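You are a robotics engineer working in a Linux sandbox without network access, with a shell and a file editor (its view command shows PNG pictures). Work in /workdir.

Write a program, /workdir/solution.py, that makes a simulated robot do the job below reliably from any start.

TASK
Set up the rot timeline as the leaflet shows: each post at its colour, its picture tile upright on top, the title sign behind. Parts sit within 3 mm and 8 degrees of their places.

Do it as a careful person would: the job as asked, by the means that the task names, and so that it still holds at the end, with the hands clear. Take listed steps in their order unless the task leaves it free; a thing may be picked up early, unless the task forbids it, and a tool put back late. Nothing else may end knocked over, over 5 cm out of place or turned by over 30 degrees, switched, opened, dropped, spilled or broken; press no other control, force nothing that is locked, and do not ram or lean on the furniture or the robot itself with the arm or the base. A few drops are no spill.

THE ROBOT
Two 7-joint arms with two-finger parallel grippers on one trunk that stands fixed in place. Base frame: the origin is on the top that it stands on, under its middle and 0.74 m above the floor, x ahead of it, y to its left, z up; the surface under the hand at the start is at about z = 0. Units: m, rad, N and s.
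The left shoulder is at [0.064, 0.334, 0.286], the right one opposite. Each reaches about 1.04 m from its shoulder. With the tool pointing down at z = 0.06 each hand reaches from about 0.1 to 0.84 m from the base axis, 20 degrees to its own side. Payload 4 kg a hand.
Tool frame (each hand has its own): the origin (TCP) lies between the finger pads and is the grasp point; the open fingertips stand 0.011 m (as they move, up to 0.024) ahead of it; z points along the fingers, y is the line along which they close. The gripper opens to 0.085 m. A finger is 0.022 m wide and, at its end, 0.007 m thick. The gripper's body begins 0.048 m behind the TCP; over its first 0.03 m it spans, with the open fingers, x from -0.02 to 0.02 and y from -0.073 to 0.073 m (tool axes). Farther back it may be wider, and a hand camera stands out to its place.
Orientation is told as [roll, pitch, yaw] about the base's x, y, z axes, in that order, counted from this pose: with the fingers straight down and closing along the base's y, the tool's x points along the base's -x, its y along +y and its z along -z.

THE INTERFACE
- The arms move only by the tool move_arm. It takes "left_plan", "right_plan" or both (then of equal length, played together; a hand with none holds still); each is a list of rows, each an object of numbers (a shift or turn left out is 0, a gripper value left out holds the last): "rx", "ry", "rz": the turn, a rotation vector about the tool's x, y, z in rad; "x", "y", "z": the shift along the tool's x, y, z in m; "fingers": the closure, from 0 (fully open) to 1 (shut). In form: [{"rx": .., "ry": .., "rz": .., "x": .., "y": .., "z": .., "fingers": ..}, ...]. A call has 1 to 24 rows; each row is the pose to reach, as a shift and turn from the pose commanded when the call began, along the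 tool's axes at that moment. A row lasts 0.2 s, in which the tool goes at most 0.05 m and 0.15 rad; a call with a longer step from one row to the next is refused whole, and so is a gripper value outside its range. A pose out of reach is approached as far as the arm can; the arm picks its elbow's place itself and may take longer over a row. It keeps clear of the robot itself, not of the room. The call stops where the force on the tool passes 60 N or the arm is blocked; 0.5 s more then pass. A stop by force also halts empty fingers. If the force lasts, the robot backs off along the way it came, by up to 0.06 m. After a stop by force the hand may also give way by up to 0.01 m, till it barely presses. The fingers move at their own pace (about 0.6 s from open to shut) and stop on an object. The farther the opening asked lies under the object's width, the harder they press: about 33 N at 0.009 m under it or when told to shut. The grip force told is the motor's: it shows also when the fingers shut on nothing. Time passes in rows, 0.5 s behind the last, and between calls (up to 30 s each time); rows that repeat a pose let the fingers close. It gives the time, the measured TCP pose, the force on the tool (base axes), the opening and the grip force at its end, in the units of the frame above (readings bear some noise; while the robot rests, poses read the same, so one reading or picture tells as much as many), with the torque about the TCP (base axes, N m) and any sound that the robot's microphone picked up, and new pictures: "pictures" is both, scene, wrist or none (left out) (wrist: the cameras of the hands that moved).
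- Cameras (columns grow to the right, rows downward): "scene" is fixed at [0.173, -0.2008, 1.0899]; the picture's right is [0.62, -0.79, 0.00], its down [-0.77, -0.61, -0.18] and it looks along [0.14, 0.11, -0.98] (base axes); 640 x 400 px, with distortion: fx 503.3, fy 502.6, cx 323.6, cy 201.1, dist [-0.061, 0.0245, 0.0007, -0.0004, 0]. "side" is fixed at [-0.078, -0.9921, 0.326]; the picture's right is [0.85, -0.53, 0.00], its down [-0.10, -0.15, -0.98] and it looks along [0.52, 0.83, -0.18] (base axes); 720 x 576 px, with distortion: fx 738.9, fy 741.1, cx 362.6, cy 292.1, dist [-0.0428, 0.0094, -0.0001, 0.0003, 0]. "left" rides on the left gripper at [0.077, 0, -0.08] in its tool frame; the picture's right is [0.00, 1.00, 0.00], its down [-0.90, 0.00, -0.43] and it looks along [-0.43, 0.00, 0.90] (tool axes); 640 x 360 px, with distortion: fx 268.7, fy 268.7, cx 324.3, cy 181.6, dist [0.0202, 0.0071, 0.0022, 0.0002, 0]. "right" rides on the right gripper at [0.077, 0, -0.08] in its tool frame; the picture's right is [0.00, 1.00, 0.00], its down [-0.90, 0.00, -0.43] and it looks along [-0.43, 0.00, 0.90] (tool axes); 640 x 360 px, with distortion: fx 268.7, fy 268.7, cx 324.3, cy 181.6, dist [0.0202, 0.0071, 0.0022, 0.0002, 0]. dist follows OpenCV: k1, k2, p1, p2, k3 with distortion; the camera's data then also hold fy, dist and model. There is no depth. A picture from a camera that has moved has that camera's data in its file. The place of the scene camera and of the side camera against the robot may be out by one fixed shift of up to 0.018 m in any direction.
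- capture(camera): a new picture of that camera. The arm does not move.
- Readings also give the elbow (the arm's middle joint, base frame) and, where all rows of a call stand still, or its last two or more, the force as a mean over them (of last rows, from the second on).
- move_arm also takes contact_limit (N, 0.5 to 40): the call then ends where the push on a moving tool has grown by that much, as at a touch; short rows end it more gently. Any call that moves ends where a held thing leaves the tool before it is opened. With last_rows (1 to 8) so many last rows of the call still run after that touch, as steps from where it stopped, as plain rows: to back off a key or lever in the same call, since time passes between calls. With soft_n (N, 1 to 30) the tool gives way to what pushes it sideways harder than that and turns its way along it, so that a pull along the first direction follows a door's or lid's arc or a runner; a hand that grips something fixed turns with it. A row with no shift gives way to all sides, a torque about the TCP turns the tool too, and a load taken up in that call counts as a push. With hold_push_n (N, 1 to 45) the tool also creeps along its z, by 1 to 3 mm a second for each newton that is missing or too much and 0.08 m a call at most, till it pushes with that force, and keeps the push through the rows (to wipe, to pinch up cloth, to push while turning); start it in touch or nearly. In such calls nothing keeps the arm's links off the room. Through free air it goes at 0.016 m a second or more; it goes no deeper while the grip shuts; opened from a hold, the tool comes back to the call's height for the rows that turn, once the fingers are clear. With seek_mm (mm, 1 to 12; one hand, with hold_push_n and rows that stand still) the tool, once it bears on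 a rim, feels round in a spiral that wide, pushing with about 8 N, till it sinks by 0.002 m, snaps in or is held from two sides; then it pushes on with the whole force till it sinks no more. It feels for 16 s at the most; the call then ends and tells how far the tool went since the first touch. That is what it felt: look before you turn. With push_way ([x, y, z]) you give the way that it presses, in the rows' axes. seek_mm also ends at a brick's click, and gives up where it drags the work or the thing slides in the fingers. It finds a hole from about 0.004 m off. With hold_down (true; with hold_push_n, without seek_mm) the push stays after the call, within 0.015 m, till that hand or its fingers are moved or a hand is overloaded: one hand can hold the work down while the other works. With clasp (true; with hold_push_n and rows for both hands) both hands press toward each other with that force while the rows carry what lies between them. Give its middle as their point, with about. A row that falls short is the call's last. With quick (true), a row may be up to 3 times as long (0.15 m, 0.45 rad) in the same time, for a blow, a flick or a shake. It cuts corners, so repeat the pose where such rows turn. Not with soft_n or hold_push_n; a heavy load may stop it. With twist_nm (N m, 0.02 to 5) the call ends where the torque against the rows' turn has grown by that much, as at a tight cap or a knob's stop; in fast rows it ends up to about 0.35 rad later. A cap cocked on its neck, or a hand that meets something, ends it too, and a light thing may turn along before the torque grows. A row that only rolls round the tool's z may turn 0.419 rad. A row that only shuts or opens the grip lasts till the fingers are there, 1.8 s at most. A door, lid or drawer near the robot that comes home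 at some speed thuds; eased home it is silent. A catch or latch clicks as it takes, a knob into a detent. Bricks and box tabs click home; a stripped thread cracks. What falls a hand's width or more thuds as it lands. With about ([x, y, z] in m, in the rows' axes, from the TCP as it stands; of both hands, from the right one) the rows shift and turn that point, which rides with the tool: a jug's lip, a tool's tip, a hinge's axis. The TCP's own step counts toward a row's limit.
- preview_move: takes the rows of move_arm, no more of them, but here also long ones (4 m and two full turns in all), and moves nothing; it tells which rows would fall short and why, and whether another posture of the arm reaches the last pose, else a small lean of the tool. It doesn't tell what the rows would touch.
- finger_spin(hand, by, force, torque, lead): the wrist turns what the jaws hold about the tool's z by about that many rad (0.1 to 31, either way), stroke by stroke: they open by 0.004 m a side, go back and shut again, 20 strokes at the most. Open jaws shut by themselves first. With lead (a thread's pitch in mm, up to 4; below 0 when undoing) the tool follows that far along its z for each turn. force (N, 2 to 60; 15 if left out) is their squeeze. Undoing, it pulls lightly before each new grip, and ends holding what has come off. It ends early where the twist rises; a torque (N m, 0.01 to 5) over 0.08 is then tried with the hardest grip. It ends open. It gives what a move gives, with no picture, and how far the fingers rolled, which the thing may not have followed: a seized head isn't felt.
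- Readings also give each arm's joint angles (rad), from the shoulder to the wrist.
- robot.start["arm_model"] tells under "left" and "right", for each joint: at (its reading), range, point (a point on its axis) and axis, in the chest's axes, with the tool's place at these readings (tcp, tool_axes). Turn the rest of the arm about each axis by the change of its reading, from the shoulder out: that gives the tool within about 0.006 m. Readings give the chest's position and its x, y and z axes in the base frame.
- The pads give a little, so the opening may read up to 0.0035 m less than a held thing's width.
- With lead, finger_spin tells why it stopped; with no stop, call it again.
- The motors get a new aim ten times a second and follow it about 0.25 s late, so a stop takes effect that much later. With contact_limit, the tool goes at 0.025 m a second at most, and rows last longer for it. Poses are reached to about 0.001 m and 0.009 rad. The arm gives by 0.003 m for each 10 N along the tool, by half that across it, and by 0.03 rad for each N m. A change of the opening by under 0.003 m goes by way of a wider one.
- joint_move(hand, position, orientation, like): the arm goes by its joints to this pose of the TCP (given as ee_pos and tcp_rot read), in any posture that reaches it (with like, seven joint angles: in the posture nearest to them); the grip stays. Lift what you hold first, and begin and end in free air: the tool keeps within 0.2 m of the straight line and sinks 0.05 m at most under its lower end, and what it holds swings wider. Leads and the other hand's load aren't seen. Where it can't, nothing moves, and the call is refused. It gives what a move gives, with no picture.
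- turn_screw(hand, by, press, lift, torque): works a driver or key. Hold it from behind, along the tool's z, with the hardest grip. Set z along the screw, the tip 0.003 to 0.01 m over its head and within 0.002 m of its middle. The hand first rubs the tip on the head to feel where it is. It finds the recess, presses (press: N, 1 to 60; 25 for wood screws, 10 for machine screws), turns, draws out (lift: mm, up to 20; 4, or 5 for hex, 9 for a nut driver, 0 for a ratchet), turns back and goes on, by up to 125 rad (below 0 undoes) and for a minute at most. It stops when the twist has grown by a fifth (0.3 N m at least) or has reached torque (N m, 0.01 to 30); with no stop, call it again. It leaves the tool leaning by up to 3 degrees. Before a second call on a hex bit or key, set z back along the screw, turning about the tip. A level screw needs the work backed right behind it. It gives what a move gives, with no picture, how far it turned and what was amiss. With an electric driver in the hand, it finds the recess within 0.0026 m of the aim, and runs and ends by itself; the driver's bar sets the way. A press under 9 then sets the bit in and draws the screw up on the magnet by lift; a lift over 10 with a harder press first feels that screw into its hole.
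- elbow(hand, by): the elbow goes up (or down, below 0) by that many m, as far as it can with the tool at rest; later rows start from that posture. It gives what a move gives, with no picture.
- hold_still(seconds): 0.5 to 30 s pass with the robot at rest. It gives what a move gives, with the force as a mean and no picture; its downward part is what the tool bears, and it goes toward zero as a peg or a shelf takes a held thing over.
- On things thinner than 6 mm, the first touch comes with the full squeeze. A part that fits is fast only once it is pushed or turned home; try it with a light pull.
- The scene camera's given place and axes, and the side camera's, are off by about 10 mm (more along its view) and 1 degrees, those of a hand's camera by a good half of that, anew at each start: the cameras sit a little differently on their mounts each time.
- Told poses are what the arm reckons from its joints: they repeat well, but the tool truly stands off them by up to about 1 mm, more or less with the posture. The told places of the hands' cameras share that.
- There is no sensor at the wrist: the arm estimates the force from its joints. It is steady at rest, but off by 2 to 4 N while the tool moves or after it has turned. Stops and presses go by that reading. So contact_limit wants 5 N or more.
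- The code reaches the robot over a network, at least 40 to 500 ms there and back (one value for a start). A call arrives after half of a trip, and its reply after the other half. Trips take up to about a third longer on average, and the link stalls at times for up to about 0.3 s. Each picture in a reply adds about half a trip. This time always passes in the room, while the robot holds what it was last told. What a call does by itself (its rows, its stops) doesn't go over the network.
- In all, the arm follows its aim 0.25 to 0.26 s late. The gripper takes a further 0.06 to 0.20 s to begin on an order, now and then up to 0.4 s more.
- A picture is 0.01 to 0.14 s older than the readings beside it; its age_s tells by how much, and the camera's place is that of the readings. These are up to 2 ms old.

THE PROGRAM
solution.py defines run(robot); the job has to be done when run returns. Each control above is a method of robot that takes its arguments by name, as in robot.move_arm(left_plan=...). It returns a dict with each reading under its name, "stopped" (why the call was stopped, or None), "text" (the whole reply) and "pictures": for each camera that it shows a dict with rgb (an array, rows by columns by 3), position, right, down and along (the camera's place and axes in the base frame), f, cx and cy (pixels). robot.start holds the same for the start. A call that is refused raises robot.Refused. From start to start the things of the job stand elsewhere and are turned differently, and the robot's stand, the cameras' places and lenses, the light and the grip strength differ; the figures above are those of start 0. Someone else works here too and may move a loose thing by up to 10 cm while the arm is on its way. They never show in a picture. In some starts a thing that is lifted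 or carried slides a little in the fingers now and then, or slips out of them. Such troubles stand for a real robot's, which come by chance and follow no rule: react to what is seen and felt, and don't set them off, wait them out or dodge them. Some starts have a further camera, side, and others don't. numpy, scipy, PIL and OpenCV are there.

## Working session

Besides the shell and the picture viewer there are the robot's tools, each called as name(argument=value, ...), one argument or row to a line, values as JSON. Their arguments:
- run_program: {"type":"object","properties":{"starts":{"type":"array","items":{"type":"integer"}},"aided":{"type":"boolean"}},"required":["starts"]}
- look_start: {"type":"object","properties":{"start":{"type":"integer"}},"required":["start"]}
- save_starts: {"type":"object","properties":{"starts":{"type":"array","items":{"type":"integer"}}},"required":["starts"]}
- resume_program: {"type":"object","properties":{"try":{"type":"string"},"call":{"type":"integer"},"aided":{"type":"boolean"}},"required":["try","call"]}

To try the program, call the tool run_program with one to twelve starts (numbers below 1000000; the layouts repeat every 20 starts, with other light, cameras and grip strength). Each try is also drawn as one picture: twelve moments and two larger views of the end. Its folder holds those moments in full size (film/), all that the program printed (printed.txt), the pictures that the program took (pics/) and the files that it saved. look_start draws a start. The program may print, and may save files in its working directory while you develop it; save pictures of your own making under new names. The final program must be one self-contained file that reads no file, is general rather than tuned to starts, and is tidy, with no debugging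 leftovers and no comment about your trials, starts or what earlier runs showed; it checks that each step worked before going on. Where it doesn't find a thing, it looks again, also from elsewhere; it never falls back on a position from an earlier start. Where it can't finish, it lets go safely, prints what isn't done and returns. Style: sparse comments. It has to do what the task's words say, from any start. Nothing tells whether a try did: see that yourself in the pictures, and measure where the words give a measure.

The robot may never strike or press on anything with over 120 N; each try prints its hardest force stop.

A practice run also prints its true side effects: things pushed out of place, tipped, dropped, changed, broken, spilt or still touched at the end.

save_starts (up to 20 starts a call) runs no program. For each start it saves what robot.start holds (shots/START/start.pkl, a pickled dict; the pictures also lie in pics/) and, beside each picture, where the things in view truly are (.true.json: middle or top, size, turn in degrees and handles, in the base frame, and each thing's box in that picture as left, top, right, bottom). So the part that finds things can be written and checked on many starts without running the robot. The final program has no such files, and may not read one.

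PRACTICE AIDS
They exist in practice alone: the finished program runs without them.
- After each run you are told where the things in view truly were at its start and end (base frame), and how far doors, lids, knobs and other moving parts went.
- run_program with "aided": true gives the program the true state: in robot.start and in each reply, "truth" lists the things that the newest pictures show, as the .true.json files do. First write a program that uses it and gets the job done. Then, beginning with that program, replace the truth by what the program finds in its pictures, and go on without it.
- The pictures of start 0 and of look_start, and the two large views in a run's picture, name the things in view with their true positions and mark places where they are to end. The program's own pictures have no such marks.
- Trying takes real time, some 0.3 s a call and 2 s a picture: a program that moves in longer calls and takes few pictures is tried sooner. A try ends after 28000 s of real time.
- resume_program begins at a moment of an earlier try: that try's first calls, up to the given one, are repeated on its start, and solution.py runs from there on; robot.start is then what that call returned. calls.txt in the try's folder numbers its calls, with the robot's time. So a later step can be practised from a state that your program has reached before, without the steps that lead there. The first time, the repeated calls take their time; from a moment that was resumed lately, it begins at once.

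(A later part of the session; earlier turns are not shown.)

run_program(
  starts=[0,2,4,6,7,10],
  aided=true,
)

```text
start 0: the program ran to its end; ended at 803 s after 407 calls; force stops 0; side effects: none; picture: runs/010_start0/film.png
truly, at the start (base frame, m): green post middle [0.335, 0.185, 0.035], turned -90.0 degrees; apple core tile middle [0.415, -0.405, 0.034], turned -90.0 degrees; yellow post middle [0.335, 0.125, 0.042], turned -90.0 degrees; carton tile middle [0.335, -0.345, 0.034], turned -90.0 degrees; orange post middle [0.335, 0.245, 0.049], turned -90.0 degrees; shirt tile middle [0.415, -0.465, 0.034], turned -90.0 degrees; red post middle [0.415, 0.125, 0.056], turned -90.0 degrees; tin can tile middle [0.335, -0.405, 0.034], turned -90.0 degrees; purple post middle [0.415, 0.245, 0.063], turned -90.0 degrees; bottle tile middle [0.415, -0.345, 0.034], turned -90.0 degrees; blue post middle [0.415, 0.185, 0.07], turned -90.0 degrees; cracked cup tile middle [0.335, -0.465, 0.034], turned -90.0 degrees; title sign middle [0.487, -0.405, 0.08], turned -90.0 degrees; timeline base middle [0.29, -0.11, 0.019], turned -90.0 degrees; timeline board middle [0.36, -0.11, 0.014], turned -90.0 degrees; timeline leaflet middle [0.637, -0.107, 0.133], turned -90.0 degrees
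truly, at the end (base frame, m): green post middle [0.29, 0.03, 0.04], turned -90.0 degrees; apple core tile middle [0.415, -0.405, 0.034], turned -90.0 degrees; yellow post middle [0.29, -0.026, 0.047], turned -90.0 degrees; carton tile middle [0.335, -0.345, 0.034], turned -90.0 degrees; orange post middle [0.29, -0.082, 0.054], turned -90.0 degrees; shirt tile middle [0.415, -0.465, 0.034], turned -90.0 degrees; red post middle [0.29, -0.138, 0.061], turned -90.0 degrees; tin can tile middle [0.335, -0.405, 0.034], turned -90.0 degrees; purple post middle [0.403, -0.226, 0.025], turned -90.0 degrees; bottle tile middle [0.415, -0.345, 0.034], turned -90.0 degrees; blue post middle [0.291, -0.25, 0.075], turned -90.0 degrees; cracked cup tile middle [0.335, -0.465, 0.034], turned -90.0 degrees; title sign middle [0.487, -0.405, 0.08], turned -90.0 degrees; orange t-shirt middle [0.304, 0.457, 0.03], its own corners (two of the hem, then the upper outer ends) [[0.336, 0.468, 0.009], [0.31, 0.475, 0.001], [0.246, 0.543, 0.001], [0.331, 0.357, 0.002]], the middle of its top edge [0.26, 0.44, 0.002], 22% lying open; red napkin middle [0.334, -0.65, 0.012], its own corners [[0.366, -0.676, 0.001], [0.322, -0.724, 0.021], [0.282, -0.686, 0.012], [0.41, -0.569, 0.001]], 33% lying open
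drops {'purple post': [209.44236900726494], 'yellow tile': [114.71856415782577]}
the purple post was dropped on purpose
the grip on the purple post is not right
the purple post is not to be found
the purple post is not to be found
not done: purple post
cpu 135 calls 407 time 802.4

start 2: the program ran to its end; ended at 1192 s after 701 calls; force stops 0; side effects: none; picture: runs/010_start2/film.png
truly, at the start (base frame, m): green post middle [0.335, 0.385, 0.035], turned -90.0 degrees; apple core tile middle [0.415, -0.205, 0.034], turned -90.0 degrees; yellow post middle [0.335, 0.325, 0.042], turned -90.0 degrees; carton tile middle [0.335, -0.145, 0.034], turned -90.0 degrees; orange post middle [0.335, 0.445, 0.049], turned -90.0 degrees; shirt tile middle [0.415, -0.265, 0.034], turned -90.0 degrees; red post middle [0.415, 0.325, 0.056], turned -90.0 degrees; tin can tile middle [0.335, -0.205, 0.034], turned -90.0 degrees; purple post middle [0.415, 0.445, 0.063], turned -90.0 degrees; bottle tile middle [0.415, -0.145, 0.034], turned -90.0 degrees; blue post middle [0.415, 0.385, 0.07], turned -90.0 degrees; cracked cup tile middle [0.335, -0.265, 0.034], turned -90.0 degrees; title sign middle [0.487, -0.205, 0.08], turned -90.0 degrees; timeline leaflet middle [0.625, 0.09, 0.133], turned -90.0 degrees; timeline board middle [0.36, 0.09, 0.014], turned -90.0 degrees; timeline base middle [0.29, 0.09, 0.019], turned -90.0 degrees
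truly, at the end (base frame, m): green post middle [0.29, 0.23, 0.04], turned -90.0 degrees; apple core tile middle [0.415, -0.205, 0.034], turned -90.0 degrees; yellow post middle [0.29, 0.174, 0.047], turned -90.0 degrees; carton tile middle [0.289, 0.174, 0.088], turned -90.0 degrees; orange post middle [0.29, 0.118, 0.054], turned -90.0 degrees; shirt tile middle [0.29, 0.118, 0.102], turned -90.0 degrees; red post middle [0.29, 0.062, 0.061], turned -90.0 degrees; tin can tile middle [0.29, 0.062, 0.116], turned -90.0 degrees; purple post middle [0.29, 0.006, 0.068], turned -90.0 degrees; bottle tile middle [0.415, -0.145, 0.034], turned -90.0 degrees; blue post middle [0.29, -0.05, 0.075], turned -90.0 degrees; cracked cup tile middle [0.335, -0.265, 0.034], turned -90.0 degrees; title sign middle [0.487, -0.205, 0.08], turned -90.0 degrees; orange t-shirt middle [0.304, 0.657, 0.03], its own corners (two of the hem, then the upper outer ends) [[0.336, 0.668, 0.009], [0.31, 0.675, 0.001], [0.246, 0.743, 0.001], [0.331, 0.557, 0.002]], the middle of its top edge [0.26, 0.64, 0.002], 22% lying open; red napkin middle [0.334, -0.45, 0.012], its own corners [[0.365, -0.477, 0.001], [0.321, -0.524, 0.021], [0.282, -0.486, 0.012], [0.409, -0.37, 0.001]], 33% lying open; timeline board middle [0.36, 0.09, 0.014], turned -90.0 degrees
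drops {'red post': [71.14134476281656], 'green tile': [316.2153826666674]}
the red post was dropped on purpose
the left arm falls short
the green tile is not to be found
the purple tile is not to be found
the blue tile is not to be found
the green tile is not to be found
Traceback (most recent call last):
  File "solution.py", line 1139, in run
    try: globals().get('experiment',_run)(_R)
         ~~~~~~~~~~~~~~~~~~~~~~~~~~~~~~~~^^^^
  File "solution.py", line 1147, in experiment
    _run(robot)
    ~~~~^^^^^^^
  File "solution.py", line 1059, in run
    group = [part for part in group if not job.set_up(part)]
                                           ~~~~~~~~~~^^^^^^
  File "solution.py", line 1095, in g
    b=before and before(*a,**k); r=f(*a,**k)
                                   ~^^^^^^^^
  File "solution.py", line 1030, in set_up
    self.locate(part)
    ~~~~~~~~~~~^^^^^^
  File "solution.py", line 868, in locate
    self.find(part)
    ~~~~~~~~~^^^^^^
  File "solution.py", line 1095, in g
    b=before and before(*a,**k); r=f(*a,**k)
                                   ~^^^^^^^^
  File "solution.py", line 859, in find
    views = [self.watch(arm, spot, yaw, 290) for yaw in (90, 270, 180)]
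             ~~~~~~~~~~^^^^^^^^^^^^^^^^^^^^^
  File "solution.py", line 740, in watch
    self.travel(arm, goal)
    ~~~~~~~~~~~^^^^^^^^^^^
  File "solution.py", line 705, in travel
    arm.move(pose)
    ~~~~~~~~^^^^^^
  File "solution.py", line 559, in move
    self.go(goal)
    ~~~~~~~^^^^^^
  File "solution.py", line 1095, in g
    b=before and before(*a,**k); r=f(*a,**k)
                                   ~^^^^^^^^
  File "solution.py", line 546, in go
    stopped = self.play([dict(zip(('x', 'y', 'z', 'rx', 'ry', 'rz'), row)) for row in rows], **options)
  File "solution.py", line 1126, in _drop_play
    if not plan or 'x' not in rows[0] or o: return _play(arm,rows,**o)
                                                   ~~~~~^^^^^^^^^^^^^^
  File "solution.py", line 538, in play
    return self.read(self.robot.move_arm(**{self.side + '_plan': rows}, **options))['stopped']
                     ~~~~~~~~~~~~~~~~~~~^^^^^^^^^^^^^^^^^^^^^^^^^^^^^^^^^^^^^^^^^^
  File "solution.py", line 1082, in call
    if s.n>_MAXCALLS: raise SystemError('dev call limit')
                      ^^^^^^^^^^^^^^^^^^^^^^^^^^^^^^^^^^^
SystemError: dev call limit
cpu 156 calls 701 time 1191.5

start 4: the program ran to its end; ended at 414 s after 258 calls; force stops 0; side effects: none; picture: runs/010_start4/film.png
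truly, at the start (base frame, m): green post middle [0.335, 0.285, 0.035], turned -90.0 degrees; apple core tile middle [0.415, -0.305, 0.034], turned -90.0 degrees; yellow post middle [0.335, 0.225, 0.042], turned -90.0 degrees; carton tile middle [0.335, -0.245, 0.034], turned -90.0 degrees; orange post middle [0.335, 0.345, 0.049], turned -90.0 degrees; shirt tile middle [0.415, -0.365, 0.034], turned -90.0 degrees; red post middle [0.415, 0.225, 0.056], turned -90.0 degrees; tin can tile middle [0.335, -0.305, 0.034], turned -90.0 degrees; purple post middle [0.415, 0.345, 0.063], turned -90.0 degrees; bottle tile middle [0.415, -0.245, 0.034], turned -90.0 degrees; blue post middle [0.415, 0.285, 0.07], turned -90.0 degrees; cracked cup tile middle [0.335, -0.365, 0.034], turned -90.0 degrees; title sign middle [0.487, -0.305, 0.08], turned -90.0 degrees; timeline board middle [0.36, -0.01, 0.014], turned -90.0 degrees; timeline leaflet middle [0.629, -0.051, 0.133], turned -90.0 degrees; timeline base middle [0.29, -0.01, 0.019], turned -90.0 degrees
truly, at the end (base frame, m): green post middle [0.29, 0.13, 0.04], turned -90.0 degrees; apple core tile middle [0.289, 0.13, 0.074], turned -90.0 degrees; yellow post middle [0.29, 0.074, 0.047], turned -90.0 degrees; carton tile middle [0.335, -0.246, 0.034], turned -90.0 degrees; orange post middle [0.29, 0.018, 0.054], turned -90.0 degrees; shirt tile middle [0.415, -0.365, 0.034], turned -90.0 degrees; red post middle [0.29, -0.038, 0.061], turned -90.0 degrees; tin can tile middle [0.335, -0.305, 0.034], turned -90.0 degrees; purple post middle [0.29, -0.094, 0.068], turned -90.0 degrees; bottle tile middle [0.415, -0.245, 0.034], turned -90.0 degrees; blue post middle [0.29, -0.15, 0.075], turned -90.0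 degrees; cracked cup tile middle [0.335, -0.365, 0.034], turned -90.0 degrees; title sign middle [0.487, -0.305, 0.08], turned -90.0 degrees; orange t-shirt middle [0.304, 0.557, 0.03], its own corners (two of the hem, then the upper outer ends) [[0.336, 0.568, 0.009], [0.31, 0.575, 0.001], [0.246, 0.643, 0.001], [0.331, 0.457, 0.002]], the middle of its top edge [0.26, 0.54, 0.002], 22% lying open; timeline board middle [0.36, -0.01, 0.014], turned -90.0 degrees; timeline base middle [0.29, -0.01, 0.019], turned -90.0 degrees
n.py", line 564, in shift
    return self.go(at(*way) @ self.pose, step, touch, turning=False)
           ~~~~~~~^^^^^^^^^^^^^^^^^^^^^^^^^^^^^^^^^^^^^^^^^^^^^^^^^^
  File "solution.py", line 1095, in g
    b=before and before(*a,**k); r=f(*a,**k)
                                   ~^^^^^^^^
  File "solution.py", line 546, in go
    stopped = self.play([dict(zip(('x', 'y', 'z', 'rx', 'ry', 'rz'), row)) for row in rows], **options)
  File "solution.py", line 1128, in _drop_play
    if far[-1]<plan[0]: plan[0]-=far[-1]; return _play(arm,rows,**o)
                                                 ~~~~~^^^^^^^^^^^^^^
  File "solution.py", line 538, in play
    return self.read(self.robot.move_arm(**{self.side + '_plan': rows}, **options))['stopped']
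           ~~~~~~~~~^^^^^^^^^^^^^^^^^^^^^^^^^^^^^^^^^^^^^^^^^^^^^^^^^^^^^^^^^^^^^^^
  File "solution.py", line 499, in read
    raise Trouble(f'the {part.name} slipped out')
<run_path>.Trouble: the yellow tile slipped out

During handling of the above exception, another exception occurred:

Traceback (most recent call last):
  File "solution.py", line 1139, in run
    try: globals().get('experiment',_run)(_R)
         ~~~~~~~~~~~~~~~~~~~~~~~~~~~~~~~~^^^^
  File "solution.py", line 1147, in experiment
    _run(robot)
    ~~~~^^^^^^^
  File "solution.py", line 1059, in run
    group = [part for part in group if not job.set_up(part)]
                                           ~~~~~~~~~~^^^^^^
  File "solution.py", line 1095, in g
    b=before and before(*a,**k); r=f(*a,**k)
                                   ~^^^^^^^^
  File "solution.py", line 1040, in set_up
    self.withdraw()
    ~~~~~~~~~~~~~^^
  File "solution.py", line 1095, in g
    b=before and before(*a,**k); r=f(*a,**k)
                                   ~^^^^^^^^
  File "solution.py", line 1051, in withdraw
    arm.shift(-40 * arm.pose[:3, 2])
    ~~~~~~~~~^^^^^^^^^^^^^^^^^^^^^^^
  File "solution.py", line 564, in shift
    return self.go(at(*way) @ self.pose, step, touch, turning=False)
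           ~~~~~~~^^^^^^^^^^^^^^^^^^^^^^^^^^^^^^^^^^^^^^^^^^^^^^^^^^
  File "solution.py", line 1095, in g
    b=before and before(*a,**k); r=f(*a,**k)
                                   ~^^^^^^^^
  File "solution.py", line 550, in go
    raise Trouble(f'the {self.side} arm was stopped: {stopped}')
<run_path>.Trouble: the right arm was stopped: stopped in row 2 (right hand): the held thing left the tool; the commanded pose is now the measured one
cpu 27 calls 258 time 413.4

start 6: the program ran to its end; ended at 1226 s after 701 calls; force stops 0; side effects: none; picture: runs/010_start6/film.png
truly, at the start (base frame, m): green post middle [0.335, 0.285, 0.035], turned -90.0 degrees; apple core tile middle [0.415, -0.305, 0.034], turned -90.0 degrees; yellow post middle [0.335, 0.225, 0.042], turned -90.0 degrees; carton tile middle [0.335, -0.245, 0.034], turned -90.0 degrees; orange post middle [0.335, 0.345, 0.049], turned -90.0 degrees; shirt tile middle [0.415, -0.365, 0.034], turned -90.0 degrees; red post middle [0.415, 0.225, 0.056], turned -90.0 degrees; tin can tile middle [0.335, -0.305, 0.034], turned -90.0 degrees; purple post middle [0.415, 0.345, 0.063], turned -90.0 degrees; bottle tile middle [0.415, -0.245, 0.034], turned -90.0 degrees; blue post middle [0.415, 0.285, 0.07], turned -90.0 degrees; cracked cup tile middle [0.335, -0.365, 0.034], turned -90.0 degrees; title sign middle [0.487, -0.305, 0.08], turned -90.0 degrees; timeline leaflet middle [0.625, -0.01, 0.133], turned -90.0 degrees; timeline board middle [0.36, -0.01, 0.014], turned -90.0 degrees; timeline base middle [0.29, -0.01, 0.019], turned -90.0 degrees
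truly, at the end (base frame, m): green post middle [0.29, 0.13, 0.04], turned -90.0 degrees; apple core tile middle [0.291, 0.131, 0.074], turned -90.0 degrees; yellow post middle [0.29, 0.074, 0.047], turned -90.0 degrees; carton tile middle [0.291, 0.074, 0.088], turned -90.0 degrees; orange post middle [0.29, 0.018, 0.054], turned -90.0 degrees; shirt tile middle [0.291, 0.019, 0.102], turned -90.0 degrees; red post middle [0.29, -0.038, 0.061], turned -89.0 degrees; tin can tile middle [0.289, -0.039, 0.116], turned -89.0 degrees; purple post middle [0.29, -0.094, 0.068], turned -90.0 degrees; bottle tile middle [0.415, -0.245, 0.034], turned -90.0 degrees; blue post middle [0.29, -0.15, 0.075], turned -90.0 degrees; cracked cup tile middle [0.335, -0.365, 0.034], turned -90.0 degrees; title sign middle [0.487, -0.305, 0.08], turned -90.0 degrees; orange t-shirt middle [0.304, 0.557, 0.03], its own corners (two of the hem, then the upper outer ends) [[0.336, 0.568, 0.009], [0.31, 0.575, 0.001], [0.246, 0.643, 0.001], [0.331, 0.457, 0.002]], the middle of its top edge [0.26, 0.54, 0.002], 22% lying open; timeline board middle [0.36, -0.01, 0.014], turned -90.0 degrees; timeline base middle [0.29, -0.01, 0.019], turned -90.0 degrees
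drops {'purple post': [297.91912340132217], 'orange tile': [294.53227396191176]}
the purple post was dropped on purpose
the left arm falls short
the left arm falls short
the left arm falls short
the left arm falls short
the left arm falls short
the orange tile was dropped on purpose
no grip on the orange tile is free
no grip on the purple tile is free
the blue tile is not to be found
Traceback (most recent call last):
  File "solution.py", line 1139, in run
    try: globals().get('experiment',_run)(_R)
         ~~~~~~~~~~~~~~~~~~~~~~~~~~~~~~~~^^^^
  File "solution.py", line 1147, in experiment
    _run(robot)
    ~~~~^^^^^^^
  File "solution.py", line 1059, in run
    group = [part for part in group if not job.set_up(part)]
                                           ~~~~~~~~~~^^^^^^
  File "solution.py", line 1095, in g
    b=before and before(*a,**k); r=f(*a,**k)
                                   ~^^^^^^^^
  File "solution.py", line 1030, in set_up
    self.locate(part)
    ~~~~~~~~~~~^^^^^^
  File "solution.py", line 868, in locate
    self.find(part)
    ~~~~~~~~~^^^^^^
  File "solution.py", line 1095, in g
    b=before and before(*a,**k); r=f(*a,**k)
                                   ~^^^^^^^^
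  File "solution.py", line 859, in find
    views = [self.watch(arm, spot, yaw, 290) for yaw in (90, 270, 180)]
             ~~~~~~~~~~^^^^^^^^^^^^^^^^^^^^^
  File "solution.py", line 741, in watch
    return arm.look()
           ~~~~~~~~^^
  File "solution.py", line 506, in look
    picture = self.robot.capture(camera=self.side)['pictures'][self.side]
              ~~~~~~~~~~~~~~~~~~^^^^^^^^^^^^^^^^^^
  File "solution.py", line 1082, in call
    if s.n>_MAXCALLS: raise SystemError('dev call limit')
                      ^^^^^^^^^^^^^^^^^^^^^^^^^^^^^^^^^^^
SystemError: dev call limit
cpu 146 calls 701 time 1225.4

start 7: the program ran to its end; ended at 1263 s after 648 calls; force stops 0; side effects: none; picture: runs/010_start7/film.png
truly, at the start (base frame, m): green post middle [0.335, 0.235, 0.035], turned -90.0 degrees; apple core tile middle [0.415, -0.355, 0.034], turned -90.0 degrees; yellow post middle [0.335, 0.175, 0.042], turned -90.0 degrees; carton tile middle [0.335, -0.295, 0.034], turned -90.0 degrees; orange post middle [0.335, 0.295, 0.049], turned -90.0 degrees; shirt tile middle [0.415, -0.415, 0.034], turned -90.0 degrees; red post middle [0.415, 0.175, 0.056], turned -90.0 degrees; tin can tile middle [0.335, -0.355, 0.034], turned -90.0 degrees; purple post middle [0.415, 0.295, 0.063], turned -90.0 degrees; bottle tile middle [0.415, -0.295, 0.034], turned -90.0 degrees; blue post middle [0.415, 0.235, 0.07], turned -90.0 degrees; cracked cup tile middle [0.335, -0.415, 0.034], turned -90.0 degrees; title sign middle [0.487, -0.355, 0.08], turned -90.0 degrees; timeline leaflet middle [0.632, -0.056, 0.133], turned -90.0 degrees; timeline board middle [0.36, -0.06, 0.014], turned -90.0 degrees; timeline base middle [0.29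, -0.06, 0.019], turned -90.0 degrees
truly, at the end (base frame, m): green post middle [0.29, 0.08, 0.04], turned -90.0 degrees; apple core tile middle [0.29, 0.08, 0.074], turned -89.0 degrees; yellow post middle [0.29, 0.024, 0.047], turned -90.0 degrees; carton tile middle [0.29, 0.024, 0.088], turned -89.0 degrees; orange post middle [0.29, -0.032, 0.054], turned -90.0 degrees; shirt tile middle [0.29, -0.032, 0.102], turned -89.0 degrees; red post middle [0.29, -0.088, 0.061], turned -90.0 degrees; tin can tile middle [0.288, -0.089, 0.116], turned 90.0 degrees; purple post middle [0.29, -0.144, 0.068], turned 90.0 degrees; bottle tile middle [0.292, -0.144, 0.13], turned -90.0 degrees; blue post middle [0.29, -0.2, 0.075], turned -90.0 degrees; cracked cup tile middle [0.335, -0.415, 0.034], turned -90.0 degrees; title sign middle [0.487, -0.355, 0.08], turned -90.0 degrees; orange t-shirt middle [0.304, 0.507, 0.03], its own corners (two of the hem, then the upper outer ends) [[0.336, 0.518, 0.009], [0.31, 0.525, 0.001], [0.246, 0.593, 0.001], [0.331, 0.407, 0.002]], the middle of its top edge [0.26, 0.49, 0.002], 22% lying open; red napkin middle [0.334, -0.6, 0.012], its own corners [[0.366, -0.626, 0.001], [0.322, -0.674, 0.021], [0.282, -0.636, 0.012], [0.41, -0.519, 0.001]], 33% lying open
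drops {'purple post': [288.7392342249494], 'red tile': [213.43123601536422]}
the purple post was dropped on purpose
the red tile was dropped on purpose
the blue tile is not to be found
the blue tile is not to be found
not done: blue tile
cpu 102 calls 648 time 1263.3

start 10: the program ran to its end; ended at 1226 s after 701 calls; force stops 0; side effects: none; picture: runs/010_start10/film.png
truly, at the start (base frame, m): green post middle [0.335, 0.335, 0.035], turned -90.0 degrees; apple core tile middle [0.415, -0.255, 0.034], turned -90.0 degrees; yellow post middle [0.335, 0.275, 0.042], turned -90.0 degrees; carton tile middle [0.335, -0.195, 0.034], turned -90.0 degrees; orange post middle [0.335, 0.395, 0.049], turned -90.0 degrees; shirt tile middle [0.415, -0.315, 0.034], turned -90.0 degrees; red post middle [0.415, 0.275, 0.056], turned -90.0 degrees; tin can tile middle [0.335, -0.255, 0.034], turned -90.0 degrees; purple post middle [0.415, 0.395, 0.063], turned -90.0 degrees; bottle tile middle [0.415, -0.195, 0.034], turned -90.0 degrees; blue post middle [0.415, 0.335, 0.07], turned -90.0 degrees; cracked cup tile middle [0.335, -0.315, 0.034], turned -90.0 degrees; title sign middle [0.487, -0.255, 0.08], turned -90.0 degrees; timeline board middle [0.36, 0.04, 0.014], turned -90.0 degrees; timeline base middle [0.29, 0.04, 0.019], turned -90.0 degrees; timeline leaflet middle [0.635, 0.013, 0.133], turned -91.0 degrees
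truly, at the end (base frame, m): green post middle [0.276, 0.119, 0.044], turned -88.0 degrees; apple core tile middle [0.417, -0.312, 0.034], turned -89.0 degrees; yellow post middle [0.278, 0.064, 0.051], turned -88.0 degrees; carton tile middle [0.283, 0.064, 0.091], turned -88.0 degrees; orange post middle [0.283, 0.008, 0.058], turned -88.0 degrees; shirt tile middle [0.379, -0.362, 0.042], turned -89.0 degrees; red post middle [0.286, -0.048, 0.065], turned -88.0 degrees; tin can tile middle [0.292, 0.008, 0.105], turned -88.0 degrees; purple post middle [0.289, -0.104, 0.072], turned -88.0 degrees; bottle tile middle [0.416, -0.252, 0.034], turned -89.0 degrees; blue post middle [0.292, -0.16, 0.078], turned -88.0 degrees; cracked cup tile middle [0.339, -0.374, 0.034], turned -89.0 degrees; title sign middle [0.489, -0.31, 0.08], turned -89.0 degrees; orange t-shirt middle [0.317, 0.559, 0.027], its own corners (two of the hem, then the upper outer ends) [[0.35, 0.579, 0.005], [0.322, 0.6, 0.001], [0.249, 0.691, 0.001], [0.325, 0.482, 0.001]], the middle of its top edge [0.266, 0.577, 0.003], 23% lying open; timeline board middle [0.355, -0.019, 0.014], turned -89.0 degrees; timeline base middle [0.279, -0.021, 0.023], turned -88.0 degrees
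truly, parts that move: recycling station waste flap turns from 0 (shut) to 70 (open) degrees: -0 at the start, -0 to -0 on the way, -0 at the end
938097723441]}
the red post slipped out
the left arm falls short
the left arm falls short
the left arm falls short
the purple post was dropped on purpose
the green tile is not to be found
the orange tile was dropped on purpose
the orange tile is not to be found
no grip on the red tile is free
Traceback (most recent call last):
  File "solution.py", line 1139, in run
    try: globals().get('experiment',_run)(_R)
         ~~~~~~~~~~~~~~~~~~~~~~~~~~~~~~~~^^^^
  File "solution.py", line 1147, in experiment
    _run(robot)
    ~~~~^^^^^^^
  File "solution.py", line 1059, in run
    group = [part for part in group if not job.set_up(part)]
                                           ~~~~~~~~~~^^^^^^
  File "solution.py", line 1095, in g
    b=before and before(*a,**k); r=f(*a,**k)
                                   ~^^^^^^^^
  File "solution.py", line 1030, in set_up
    self.locate(part)
    ~~~~~~~~~~~^^^^^^
  File "solution.py", line 867, in locate
    if part.lost or part.pose[2, 2] < 0.98 or not self.sight(part):
                                                  ~~~~~~~~~~^^^^^^
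  File "solution.py", line 1095, in g
    b=before and before(*a,**k); r=f(*a,**k)
                                   ~^^^^^^^^
  File "solution.py", line 824, in sight
    view = self.watch(self.arm_for(part.point(0)), part.point(part.tall), 90, 125, (aside, 0))
  File "solution.py", line 740, in watch
    self.travel(arm, goal)
    ~~~~~~~~~~~^^^^^^^^^^^
  File "solution.py", line 705, in travel
    arm.move(pose)
    ~~~~~~~~^^^^^^
  File "solution.py", line 559, in move
    self.go(goal)
    ~~~~~~~^^^^^^
  File "solution.py", line 1095, in g
    b=before and before(*a,**k); r=f(*a,**k)
                                   ~^^^^^^^^
  File "solution.py", line 546, in go
    stopped = self.play([dict(zip(('x', 'y', 'z', 'rx', 'ry', 'rz'), row)) for row in rows], **options)
  File "solution.py", line 1126, in _drop_play
    if not plan or 'x' not in rows[0] or o: return _play(arm,rows,**o)
                                                   ~~~~~^^^^^^^^^^^^^^
  File "solution.py", line 538, in play
    return self.read(self.robot.move_arm(**{self.side + '_plan': rows}, **options))['stopped']
                     ~~~~~~~~~~~~~~~~~~~^^^^^^^^^^^^^^^^^^^^^^^^^^^^^^^^^^^^^^^^^^
  File "solution.py", line 1082, in call
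    if s.n>_MAXCALLS: raise SystemError('dev call limit')
                      ^^^^^^^^^^^^^^^^^^^^^^^^^^^^^^^^^^^
SystemError: dev call limit
cpu 195 calls 701 time 1225.5
```

```bash
cd /workdir && cat runs/010_start10/printed.txt | head -20; grep -v "^\S* \S*       " runs/010_start10/debug.txt | cut -c1-200 | head -230
```

```text
drops {'purple post': [115.53455124842459], 'orange tile': [121.46938097723441]}
the red post slipped out
the left arm falls short
the left arm falls short
the left arm falls short
the purple post was dropped on purpose
the green tile is not to be found
the orange tile was dropped on purpose
the orange tile is not to be found
no grip on the red tile is free
Traceback (most recent call last):
  File "solution.py", line 1139, in run
    try: globals().get('experiment',_run)(_R)
         ~~~~~~~~~~~~~~~~~~~~~~~~~~~~~~~~^^^^
  File "solution.py", line 1147, in experiment
    _run(robot)
    ~~~~^^^^^^^
  File "solution.py", line 1059, in run
    group = [part for part in group if not job.set_up(part)]
                                           ~~~~~~~~~~^^^^^^
[13 31]    spot 0.93 [310.  44.]
[15 36]    spot 0.43 [284.  44.]
[15 36]    align base q 0.83 [-1.2   0.07 -2.33] [ 0.53 -0.18 -0.23] 
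[15 36]    align base q 0.83 [ 0.02 -0.    0.09] [ 0.04 -0.03 -0.01] 
[17 38]    spot 0.62 [284.  46.]
[17 38]    align base q 0.78 [-1.51 -1.86 -3.25] [-0.1   0.2  -0.05] 
[17 38]    align base q 0.78 [-0.01 -0.   -0.02] [ 0.    0.04 -0.  ] 
[19 42]    spot 0.9 [296.  48.]
[19 42]    align base q 0.84 [-1.52 -0.94 -2.83] [-0.08 -1.34  0.01] 
[19 42]    align base q 0.84 [ 0.01 -0.01  0.03] [ 0.01 -0.19 -0.01] 
[19 42] mount [ 7.21  3.73 -0.99] [-0.4   0.04 -0.01] base [289.97  39.65] -0.02 rms 0.19
[28 52] survey [4 0 5 1 2 3] 
 [[ 0.01  0.    0.    0.    0.15  0.  ]
 [ 0.43  0.01  0.02  0.05  0.11  0.02]
 [ 0.07  0.09  0.02  0.12  0.    0.36]
 [ 0.    0.33  0.03  0.08 -0.    0.02]
 [ 0.    0.    0.19  0.08 -0.    0.  ]
 [ 0.    0.    0.09  0.    0.    0.  ]]
[32 61]    spot 0.47 [295.97  39.65]
[32 61]    align base q 0.86 [-0.03  0.39 -3.11] [-0.52 -0.84  0.24] 
[32 61]    align base q 0.86 [0.  0.  0.1] [-0.05 -0.16  0.  ] 
[34 64]    spot 0.62 [295.97  39.76]
[34 64]    align base q 0.77 [-1.09  0.52 -4.6 ] [-0.12 -0.33 -0.81] 
[34 64]    align base q 0.77 [0. 0. 0.] [-0.01 -0.07 -0.  ] 
[36 69]    spot 0.89 [291.97  43.65]
[36 69]    align base q 0.84 [-2.42  0.48 -4.1 ] [ 0.19 -0.43  0.2 ] 
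[36 69]    align base q 0.84 [-0. -0.  0.] [ 0.   -0.04 -0.  ] 
[36 69] mount [ 4.33  0.34 -4.25] [-0.16  0.07  0.39] base [290.45  39.32] -0.14 rms 0.1
[41 76] survey [1 0 2 3 5 4] 
 [[ 0.    0.49  0.    0.    0.    0.  ]
 [ 0.65  0.13  0.    0.    0.    0.  ]
 [ 0.   -0.01  0.66  0.33 -0.02  0.02]
 [ 0.    0.    0.03  0.52  0.    0.02]
 [ 0.    0.    0.    0.    0.2   0.44]
 [ 0.    0.    0.    0.    0.51  0.  ]]
[41 76] == set_up green post
[41 76] == sight green post
[44 79]    align green post q 1.00 [0.09 0.62 1.07] [ 0.27  0.03 -0.17] true d=[-1.27  0.26 -1.07] yaw -90.0 tilt 0
[44 79]    rate [0.73]
[44 79] sight -> True
[44 79] sits False [ 45.1  155.53  -3.93]
[44 79] == pick green post
[44 79] grip left place [336.28 334.62  62.07] [-0.  0. -1.] (14, 30)
[51 89] == insert left green post
[58 96]    align green post q 0.91 [ 0.83 -0.25 -0.85] [0.03 0.02 0.06] true d=[-0.38  0.51  0.08] yaw -90.0 tilt 0
[58 96]    align base q 0.84 [ 0.12 -0.04  0.08] [-0.01 -0.03  0.03] 
[62 104] sunk 13.9
[64 106] == sight green post
[66 107]    align green post q 0.98 [-0.12  0.51  0.73] [0.69 0.26 0.21] true d=[-0.72  0.3  -0.95] yaw -90.0 tilt 0
[66 107]    rate [0.73]
[66 107] sight -> True
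[66 107] sits True [-0.19  0.42  0.87]
[66 107] set_up -> True
[66 107] == set_up yellow post
[66 107] == sight yellow post
[69 110]    align yellow post q 0.98 [-0.36  0.72  0.37] [ 0.24  0.22 -0.07] true d=[-0.77  0.17 -0.37] yaw -90.0 tilt 0
[69 110]    rate [0.8]
[69 110] sight -> True
[69 110] sits False [ 44.68 151.63  -4.72]
[69 110] == pick yellow post
[69 110] grip left place [335.9  274.69  75.37] [-0.  0. -1.] (14, 30)
[75 119] == insert left yellow post
[81 125]    align yellow post q 0.93 [ 0.7  -0.51 -0.27] [-0.01  0.17  0.05] true d=[-0.04  0.86 -0.3 ] yaw -90.0 tilt 0
[81 125]    align base q 0.80 [-0.14  0.12 -0.21] [-0.01 -0.01 -0.03] 
[85 133] sunk 13.7
[87 135] == sight yellow post
[90 137]    align yellow post q 1.00 [-0.67  0.49  0.79] [ 0.33  0.88 -0.  ] true d=[ 0.27  0.31 -1.  ] yaw -90.0 tilt 0
[90 137]    rate [0.68]
[90 137] sight -> True
[90 137] sits True [0.08 0.27 1.12]
[90 137] set_up -> True
[90 137] == set_up orange post
[90 137] == sight orange post
[93 141]    align orange post q 0.97 [-0.43  0.66  0.36] [ 0.12  0.01 -0.13] true d=[-0.9   0.2  -0.36] yaw -90.0 tilt 0
[93 141]    rate [0.78]
[93 141] sight -> True
[93 141] sits False [ 44.58 327.5   -4.47]
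[93 141] == pick orange post
[93 141] grip left place [335.91 394.72  89.36] [-0.  0. -1.] (14, 30)
[100 151] == insert left orange post
[106 158]    align orange post q 0.87 [ 0.5  -0.14  0.97] [0.15 0.08 0.05] true d=[-0.46  0.45 -0.83] yaw -90.0 tilt 0
[106 158]    align base q 0.79 [ 0.02 -0.01  0.5 ] [-0.01 -0.    0.06] 
[110 166] sunk 13.0
[112 169] == sight orange post
[115 170]    align orange post q 0.99 [-0.51  0.17 -0.31] [ 0.22  0.44 -0.  ] true d=[-0.18  0.28 -1.13] yaw -90.0 tilt 0
[115 170]    rate [0.55]
[115 170] sight -> True
[115 170] sits True [-0.34  0.31  0.73]
[115 170] set_up -> True
[115 170] == set_up red post
[115 170] == sight red post
[118 174]    align red post q 1.00 [-0.11  0.81  1.28] [0.35 0.02 0.03] true d=[-0.93  0.42 -1.28] yaw -90.0 tilt 0
[118 174]    rate [0.75]
[118 174] sight -> True
[118 174] sits False [125.1  263.36  -4.13]
[118 174] == pick red post
[118 174] grip left place [415.94 274.29 104.28] [-0.    0.01 -1.  ] (14, 30)
[125 184] == insert left red post
[127 188] TROUBLE the red post slipped out
[127 188] == withdraw
[128 189] == find red post
[137 203]    guess 0.6 [383. 206.  33.] up [ 0.09 -0.99  0.07] n [-0.96 -0.11 -0.27]
[137 203]    guess 0.58 [383. 213.  56.] up [ 0.06 -0.71 -0.7 ] n [1.   0.08 0.01]
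[137 203]    guess 0.56 [387. 173.  54.] up [-0.06  0.33 -0.94] n [-0.99 -0.11  0.03]
[137 203]    guess 0.56 [382. 200.  34.] up [-0.15  0.78 -0.61] n [0.95 0.29 0.14]
[137 203]    guess 0.53 [383. 199.  40.] up [-0.17  0.9  -0.4 ] n [ 0.82 -0.1  -0.57]
[137 203]    guess 0.52 [388. 182.  57.] up [0.07 0.27 0.96] n [-0.63 -0.73  0.26]
[137 203] == examine red post 
[146 216]    guess 0.58 [383. 206.  35.] up [-0.1   0.99 -0.1 ] n [-0.97 -0.08  0.21]
[146 216]    guess 0.58 [383. 206.  36.] up [-0.1   0.99 -0.12] n [ 0.98  0.07 -0.2 ]
[146 216]    guess 0.54 [382. 207.  36.] up [ 0.1  -0.97  0.2 ] n [-0.98 -0.06  0.2 ]
[146 216]    guess 0.53 [383. 207.  37.] up [ 0.08 -0.96  0.25] n [ 0.81 -0.09 -0.58]
[146 216]    guess 0.5 [386. 186.  46.] up [-0.12  0.91 -0.4 ] n [-0.98 -0.05  0.18]
[146 216]    guess 0.48 [388. 184.  54.] up [-0.16  0.6  -0.78] n [-0.93 -0.35 -0.08]
[146 216]    align red post q 0.39 [ 0.67 -4.62 -5.86] [15.09  1.2   0.61] true d=[ 0.27  7.28 -0.13] yaw -84.0 tilt 88
[146 216]    align red post q 0.42 [ 0.2   1.3  -0.03] [ 3.18 -0.15  0.81] true d=[ 0.22  6.85 -1.37] yaw -84.0 tilt 88
[146 216]    align red post q 0.34 [-0.5  3.9  0.8] [ 4.95 -1.69  1.43] true d=[ 0.54  0.9  -1.27] yaw -84.0 tilt 88
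[146 216]    align red post q 0.36 [0.17 0.18 0.03] [ 0.2  -0.09 -1.53] true d=[ 0.41  0.86 -1.05] yaw -84.0 tilt 88
[146 216]    align red post q 0.86 [-1.14  4.57 -0.04] [-8.72 -1.07 11.95] true d=[-0.64  0.99 -0.37] yaw -84.0 tilt 88
[146 216]    align red post q 0.86 [-0.01  0.04 -0.  ] [-0.02 -0.01  0.03] true d=[-0.65  0.98 -0.33] yaw -84.0 tilt 88
[146 216]    align red post q 0.42 [ 0.24 -6.75 -0.07] [10.99  2.94 22.85] true d=[ 2.48  1.4  -0.6 ] yaw -84.0 tilt 88
[146 216]    align red post q 0.86 [ 3.09  0.45 -0.3 ] [ 0.09  3.53 13.89] true d=[-0.62  0.98 -0.3 ] yaw -84.0 tilt 88
[146 216]    align red post q 0.32 [-0.77  2.7   8.72] [3.17 3.95 2.76] true d=[ -3.82  11.78 -14.06] yaw -84.0 tilt 88
[146 216]    align red post q 0.33 [-0.09 -0.25  0.33] [-0.19 -0.09 -0.39] true d=[ -3.8   11.59 -13.68] yaw -84.0 tilt 88
[146 216]    align red post q 0.23 [-0.84 -3.87  0.12] [ 0.5   4.4  18.69] true d=[ -7.65  25.72 -20.62] yaw -84.0 tilt 88
[146 216]    align red post q 0.24 [ 1.53 -0.06  0.88] [ 0.46 -2.57  0.46] true d=[ -5.96  25.49 -20.16] yaw -84.0 tilt 88
[146 216] examine -> True
[146 216] sits False [ 91.9  194.76 -30.08]
[146 216] == pick red post
[146 216] grip left lay [383.13 200.04  51.14] [ 0.01 -0.05 -1.  ] (14, 30)
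[153 235] == lay_down left
[158 244] == find red post
[163 249] TROUBLE the left arm falls short
[163 249] == withdraw
[164 250] == find red post
[169 254] TROUBLE the left arm falls short
[169 254] == withdraw
[169 254] == find red post
[174 259] TROUBLE the left arm falls short
[174 259] == withdraw
[174 259] == find red post
[184 275]    guess 0.59 [424.  38.  17.] up [-0.23 -0.96  0.15] n [-0.63  0.04 -0.77]
[184 275]    guess 0.57 [422.  12.  53.] up [-0.21 -0.26 -0.94] n [ 0.27  0.91 -0.31]
[184 275]    guess 0.51 [426.  41.  47.] up [ 0.1   0.41 -0.91] n [ 0.96 -0.28 -0.02]
[184 275]    guess 0.5 [424.  34.  23.] up [ 0.26  0.96 -0.14] n [-0.94  0.28  0.21]
[184 275]    guess 0.48 [427.  36.  51.] up [-0.05 -0.6   0.8 ] n [-0.89 -0.33 -0.31]
[184 275]    guess 0.42 [427.   5.  44.] up [-0.36  0.36 -0.86] n [-0.59  0.62  0.51]
[184 275] == examine red post 
[193 288]    guess 0.67 [424.  38.  18.] up [-0.3  -0.95  0.05] n [ 0.31 -0.15 -0.94]
[193 288]    guess 0.67 [424.  38.  18.] up [-0.29 -0.96  0.05] n [ 0.28 -0.13 -0.95]
[193 288]    guess 0.59 [425.  38.  23.] up [-0.27 -0.95  0.16] n [-0.34  0.25  0.91]
[193 288]    guess 0.58 [420.   2.  51.] up [-0.17  0.02 -0.98] n [ 0.25  0.97 -0.03]
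[193 288]    guess 0.56 [424.  29.  39.] up [-0.29 -0.68 -0.67] n [ 0.09  0.68 -0.73]
[193 288]    guess 0.54 [421.  29.  13.] up [-0.24 -0.97 -0.06] n [ 0.51 -0.07 -0.86]
[193 288]    align red post q 0.85 [ 2.53 -1.23 -0.24] [ -1.37   2.1  -18.28] true d=[-0.09  0.2  -0.18] yaw 164.0 tilt 90
[193 288]    align red post q 0.86 [ 0.03 -0.03 -0.01] [-0.    0.01 -0.34] true d=[-0.06  0.18 -0.16] yaw 164.0 tilt 90
[193 288]    align red post q 0.85 [ 2.66 -0.92 -0.28] [ -0.55   1.65 -16.54] true d=[-0.09  0.2  -0.18] yaw 164.0 tilt 90
[193 288]    align red post q 0.85 [ 0.03 -0.03 -0.01] [-0.01 -0.02 -0.3 ] true d=[-0.06  0.18 -0.15] yaw 164.0 tilt 90
[193 288]    align red post q 0.86 [-6.84  3.97 -1.12] [ -1.98  -7.9  -21.61] true d=[-0.06  0.17 -0.24] yaw 164.0 tilt 90
[193 288]    align red post q 0.86 [-0.08 -0.01  0.01] [-0.01 -0.06 -0.43] true d=[-0.06  0.18 -0.16] yaw 164.0 tilt 90
[193 288]    align red post q 0.35 [ 0.28 -6.03 -0.3 ] [-9.29 -0.9   3.24] true d=[  9.45  34.46 -37.64] yaw 164.0 tilt 90
[193 288]    align red post q 0.35 [-0.67 -0.02 -0.04] [-0.06  1.49  0.46] true d=[  9.68  35.09 -37.72] yaw 164.0 tilt 90
[193 288]    align red post q 0.35 [-0.36  1.26 -2.6 ] [ 1.35 -1.79 -2.43] true d=[ -2.38   8.28 -25.49] yaw 164.0 tilt 90
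[193 288]    align red post q 0.35 [0. 0. 0.] [ 0.04 -0.01 -0.02] true d=[ -2.39   8.28 -25.49] yaw 164.0 tilt 90
[193 288]    align red post q 0.86 [-1.19  1.81 -9.65] [  0.51  -5.01 -29.32] true d=[-0.01  0.19 -0.27] yaw 164.0 tilt 90
[193 288]    align red post q 0.86 [ 0.11  0.05 -0.03] [ 0.    0.03 -0.57] true d=[-0.06  0.18 -0.16] yaw 164.0 tilt 90
[193 288] examine -> True
[193 288] sits False [133.55  26.63 -46.36]
[193 288] == pick red post
[193 288] grip left pass [421.94  31.57  34.78] [ 0.01 -0.02 -1.  ] (14, 30)
[200 308] == hand_over left
[214 335] == insert right red post
[217 341]    align red post q 0.85 [ 0.09  0.54 -0.48] [-0.47  0.4  -0.16] true d=[ 0.21 -0.01 -0.61] yaw -90.0 tilt 1
[217 341]    align base q 0.71 [-0.61  0.1  -0.12] [-0.01  0.   -0.03] 
[221 348] sunk 13.9
[223 351] == sight red post
[226 353]    align red post q 0.80 [-0.32 -0.49  0.34] [-0.62 -0.22 -0.16] true d=[ 0.38  0.51 -0.75] yaw -90.0 tilt 0
[226 353]    rate [0.57]
[226 353] sight -> True
[226 353] sits True [-0.2  -0.03  0.45]
[226 353] set_up -> True
[226 353] == set_up purple post
[226 353] == sight purple post
[231 363]    align purple post q 0.99 [-0.17  0.87  1.37] [ 0.2   0.05 -0.05] true d=[-1.2   0.28 -1.37] yaw -90.0 tilt 0
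[231 363]    rate [0.75]
[231 363] sight -> True
[231 363] sits False [125.62 439.45  -3.78]
[231 363] == pick purple post
[231 363] grip left place [416.25 394.52 118.37] [-0.  0. -1.] (14, 30)
[237 373] == insert left purple post
[240 377] TROUBLE the purple post was dropped on purpose
[240 377] == withdraw
[241 378] == find purple post
[250 392]    guess 0.39 [378. 394.  76.] up [-0.01 -0.02  1.  ] n [-1.    0.   -0.01]
[250 392]    guess 0.36 [381. 390. 134.] up [ 0.24 -0.81  0.53] n [0.72 0.52 0.46]
[250 392]    guess 0.35 [358. 411.  76.] up [-0.37  0.41 -0.83] n [-0.56  0.61  0.55]
[250 392]    guess 0.3 [367. 408.  64.] up [-0.5   0.76 -0.42] n [ 0.79  0.21 -0.57]
[250 392]    guess 0.28 [357. 401.  62.] up [0.22 0.6  0.77] n [-0.93 -0.12  0.35]
[250 392]    guess 0.26 [372. 404.  50.] up [-0.59  0.81  0.05] n [ 0.6   0.48 -0.64]
[250 392] == examine purple post 
[258 405]    guess 0.56 [365. 393.  78.] up [0.26 0.03 0.97] n [ 0.97 -0.02 -0.26]
[258 405]    guess 0.56 [364. 393.  77.] up [0.26 0.03 0.97] n [-0.97 -0.    0.26]
[258 405]    guess 0.55 [364. 394.  75.] up [0.26 0.02 0.96] n [ 0.96 -0.02 -0.26]
[258 405]    guess 0.42 [365. 396.  83.] up [-0.25  0.37 -0.89] n [ 0.97  0.08 -0.24]
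[258 405]    guess 0.42 [364. 409.  78.] up [-0.28  0.11 -0.95] n [-0.96 -0.07  0.27]
[258 405]    guess 0.41 [366. 399.  86.] up [-0.26 -0.14 -0.95] n [ 0.76  0.57 -0.29]
[258 405]    align purple post q 0.73 [-1.02  0.8  -2.06] [2.08 0.02 1.01] true d=[12.72  0.45 -2.55] yaw -90.0 tilt 0
[258 405]    align purple post q 0.73 [ 0.    0.01 -0.02] [ 0.01 -0.    0.04] true d=[12.72  0.44 -2.53] yaw -90.0 tilt 0
[258 405]    align purple post q 0.73 [ 0.95 -0.39 -0.65] [-2.11 -0.26 -0.39] true d=[12.76  0.44 -2.56] yaw -90.0 tilt 0
[258 405]    align purple post q 0.74 [ 0.01 -0.01 -0.  ] [-0.01 -0.01  0.01] true d=[12.76  0.43 -2.56] yaw -90.0 tilt 0
[258 405]    align purple post q 0.73 [-1.04 -0.24  1.31] [ 1.48 -0.14  0.74] true d=[12.76  0.43 -2.54] yaw -90.0 tilt 0
[258 405]    align purple post q 0.74 [-0.01 -0.01  0.02] [-0.    0.01 -0.  ] true d=[12.76  0.43 -2.56] yaw -90.0 tilt 0
[258 405]    align purple post q 0.43 [-0.56  8.31  3.75] [-4.96  1.19  3.74] true d=[12.17  4.46 -2.43] yaw -90.0 tilt 0
[258 405]    align purple post q 0.43 [-0.    0.16  0.39] [-0.03  0.01 -0.03] true d=[12.28  4.51 -2.02] yaw -90.0 tilt 0
[258 405]    align purple post q 0.39 [0.46 0.62 1.23] [ 6.5  -0.85  5.05] true d=[ 12.45 -15.82  -3.49] yaw -90.0 tilt 0
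[258 405]    align purple post q 0.35 [ 0.05 -0.04  0.06] [ 0.05  0.07 -0.43] true d=[ 12.51 -15.78  -3.44] yaw -90.0 tilt 0
[258 405]    align purple post q 0.35 [ 4.11 -6.28  2.6 ] [ 6.13 -0.19 13.05] true d=[ 11.72 -12.19  -8.18] yaw -90.0 tilt 0
[258 405]    align purple post q 0.37 [ 0.22 -0.22  0.51] [0.04 0.07 1.19] true d=[ 11.77 -12.45  -7.65] yaw -90.0 tilt 0
[258 405] examine -> True
[258 405] sits False [ 72.67 438.18   8.45]
[258 405] == pick purple post
[258 405] grip left place [377.3  393.27 128.7 ] [-0.26  0.01 -0.97] (14, 30)
[265 424] == insert left purple post
[271 434]    align purple post q 0.81 [ 0.73 -0.19 -2.96] [-0.03  0.86  0.13] true d=[-0.54  0.61 -0.44] yaw -90.0 tilt 1
[271 434]    align base q 0.77 [ 0.54 -0.03 -0.43] [-0.   -0.01  0.01] 
[275 442] sunk 13.3
[277 445] == sight purple post
[279 446]    align purple post q 0.96 [-0.17  0.57  0.71] [ 0.39  0.34 -0.04] true d=[-0.28  0.37 -1.36] yaw -90.0 tilt 0
[279 446]    rate [0.62]
[279 446] sight -> True
```

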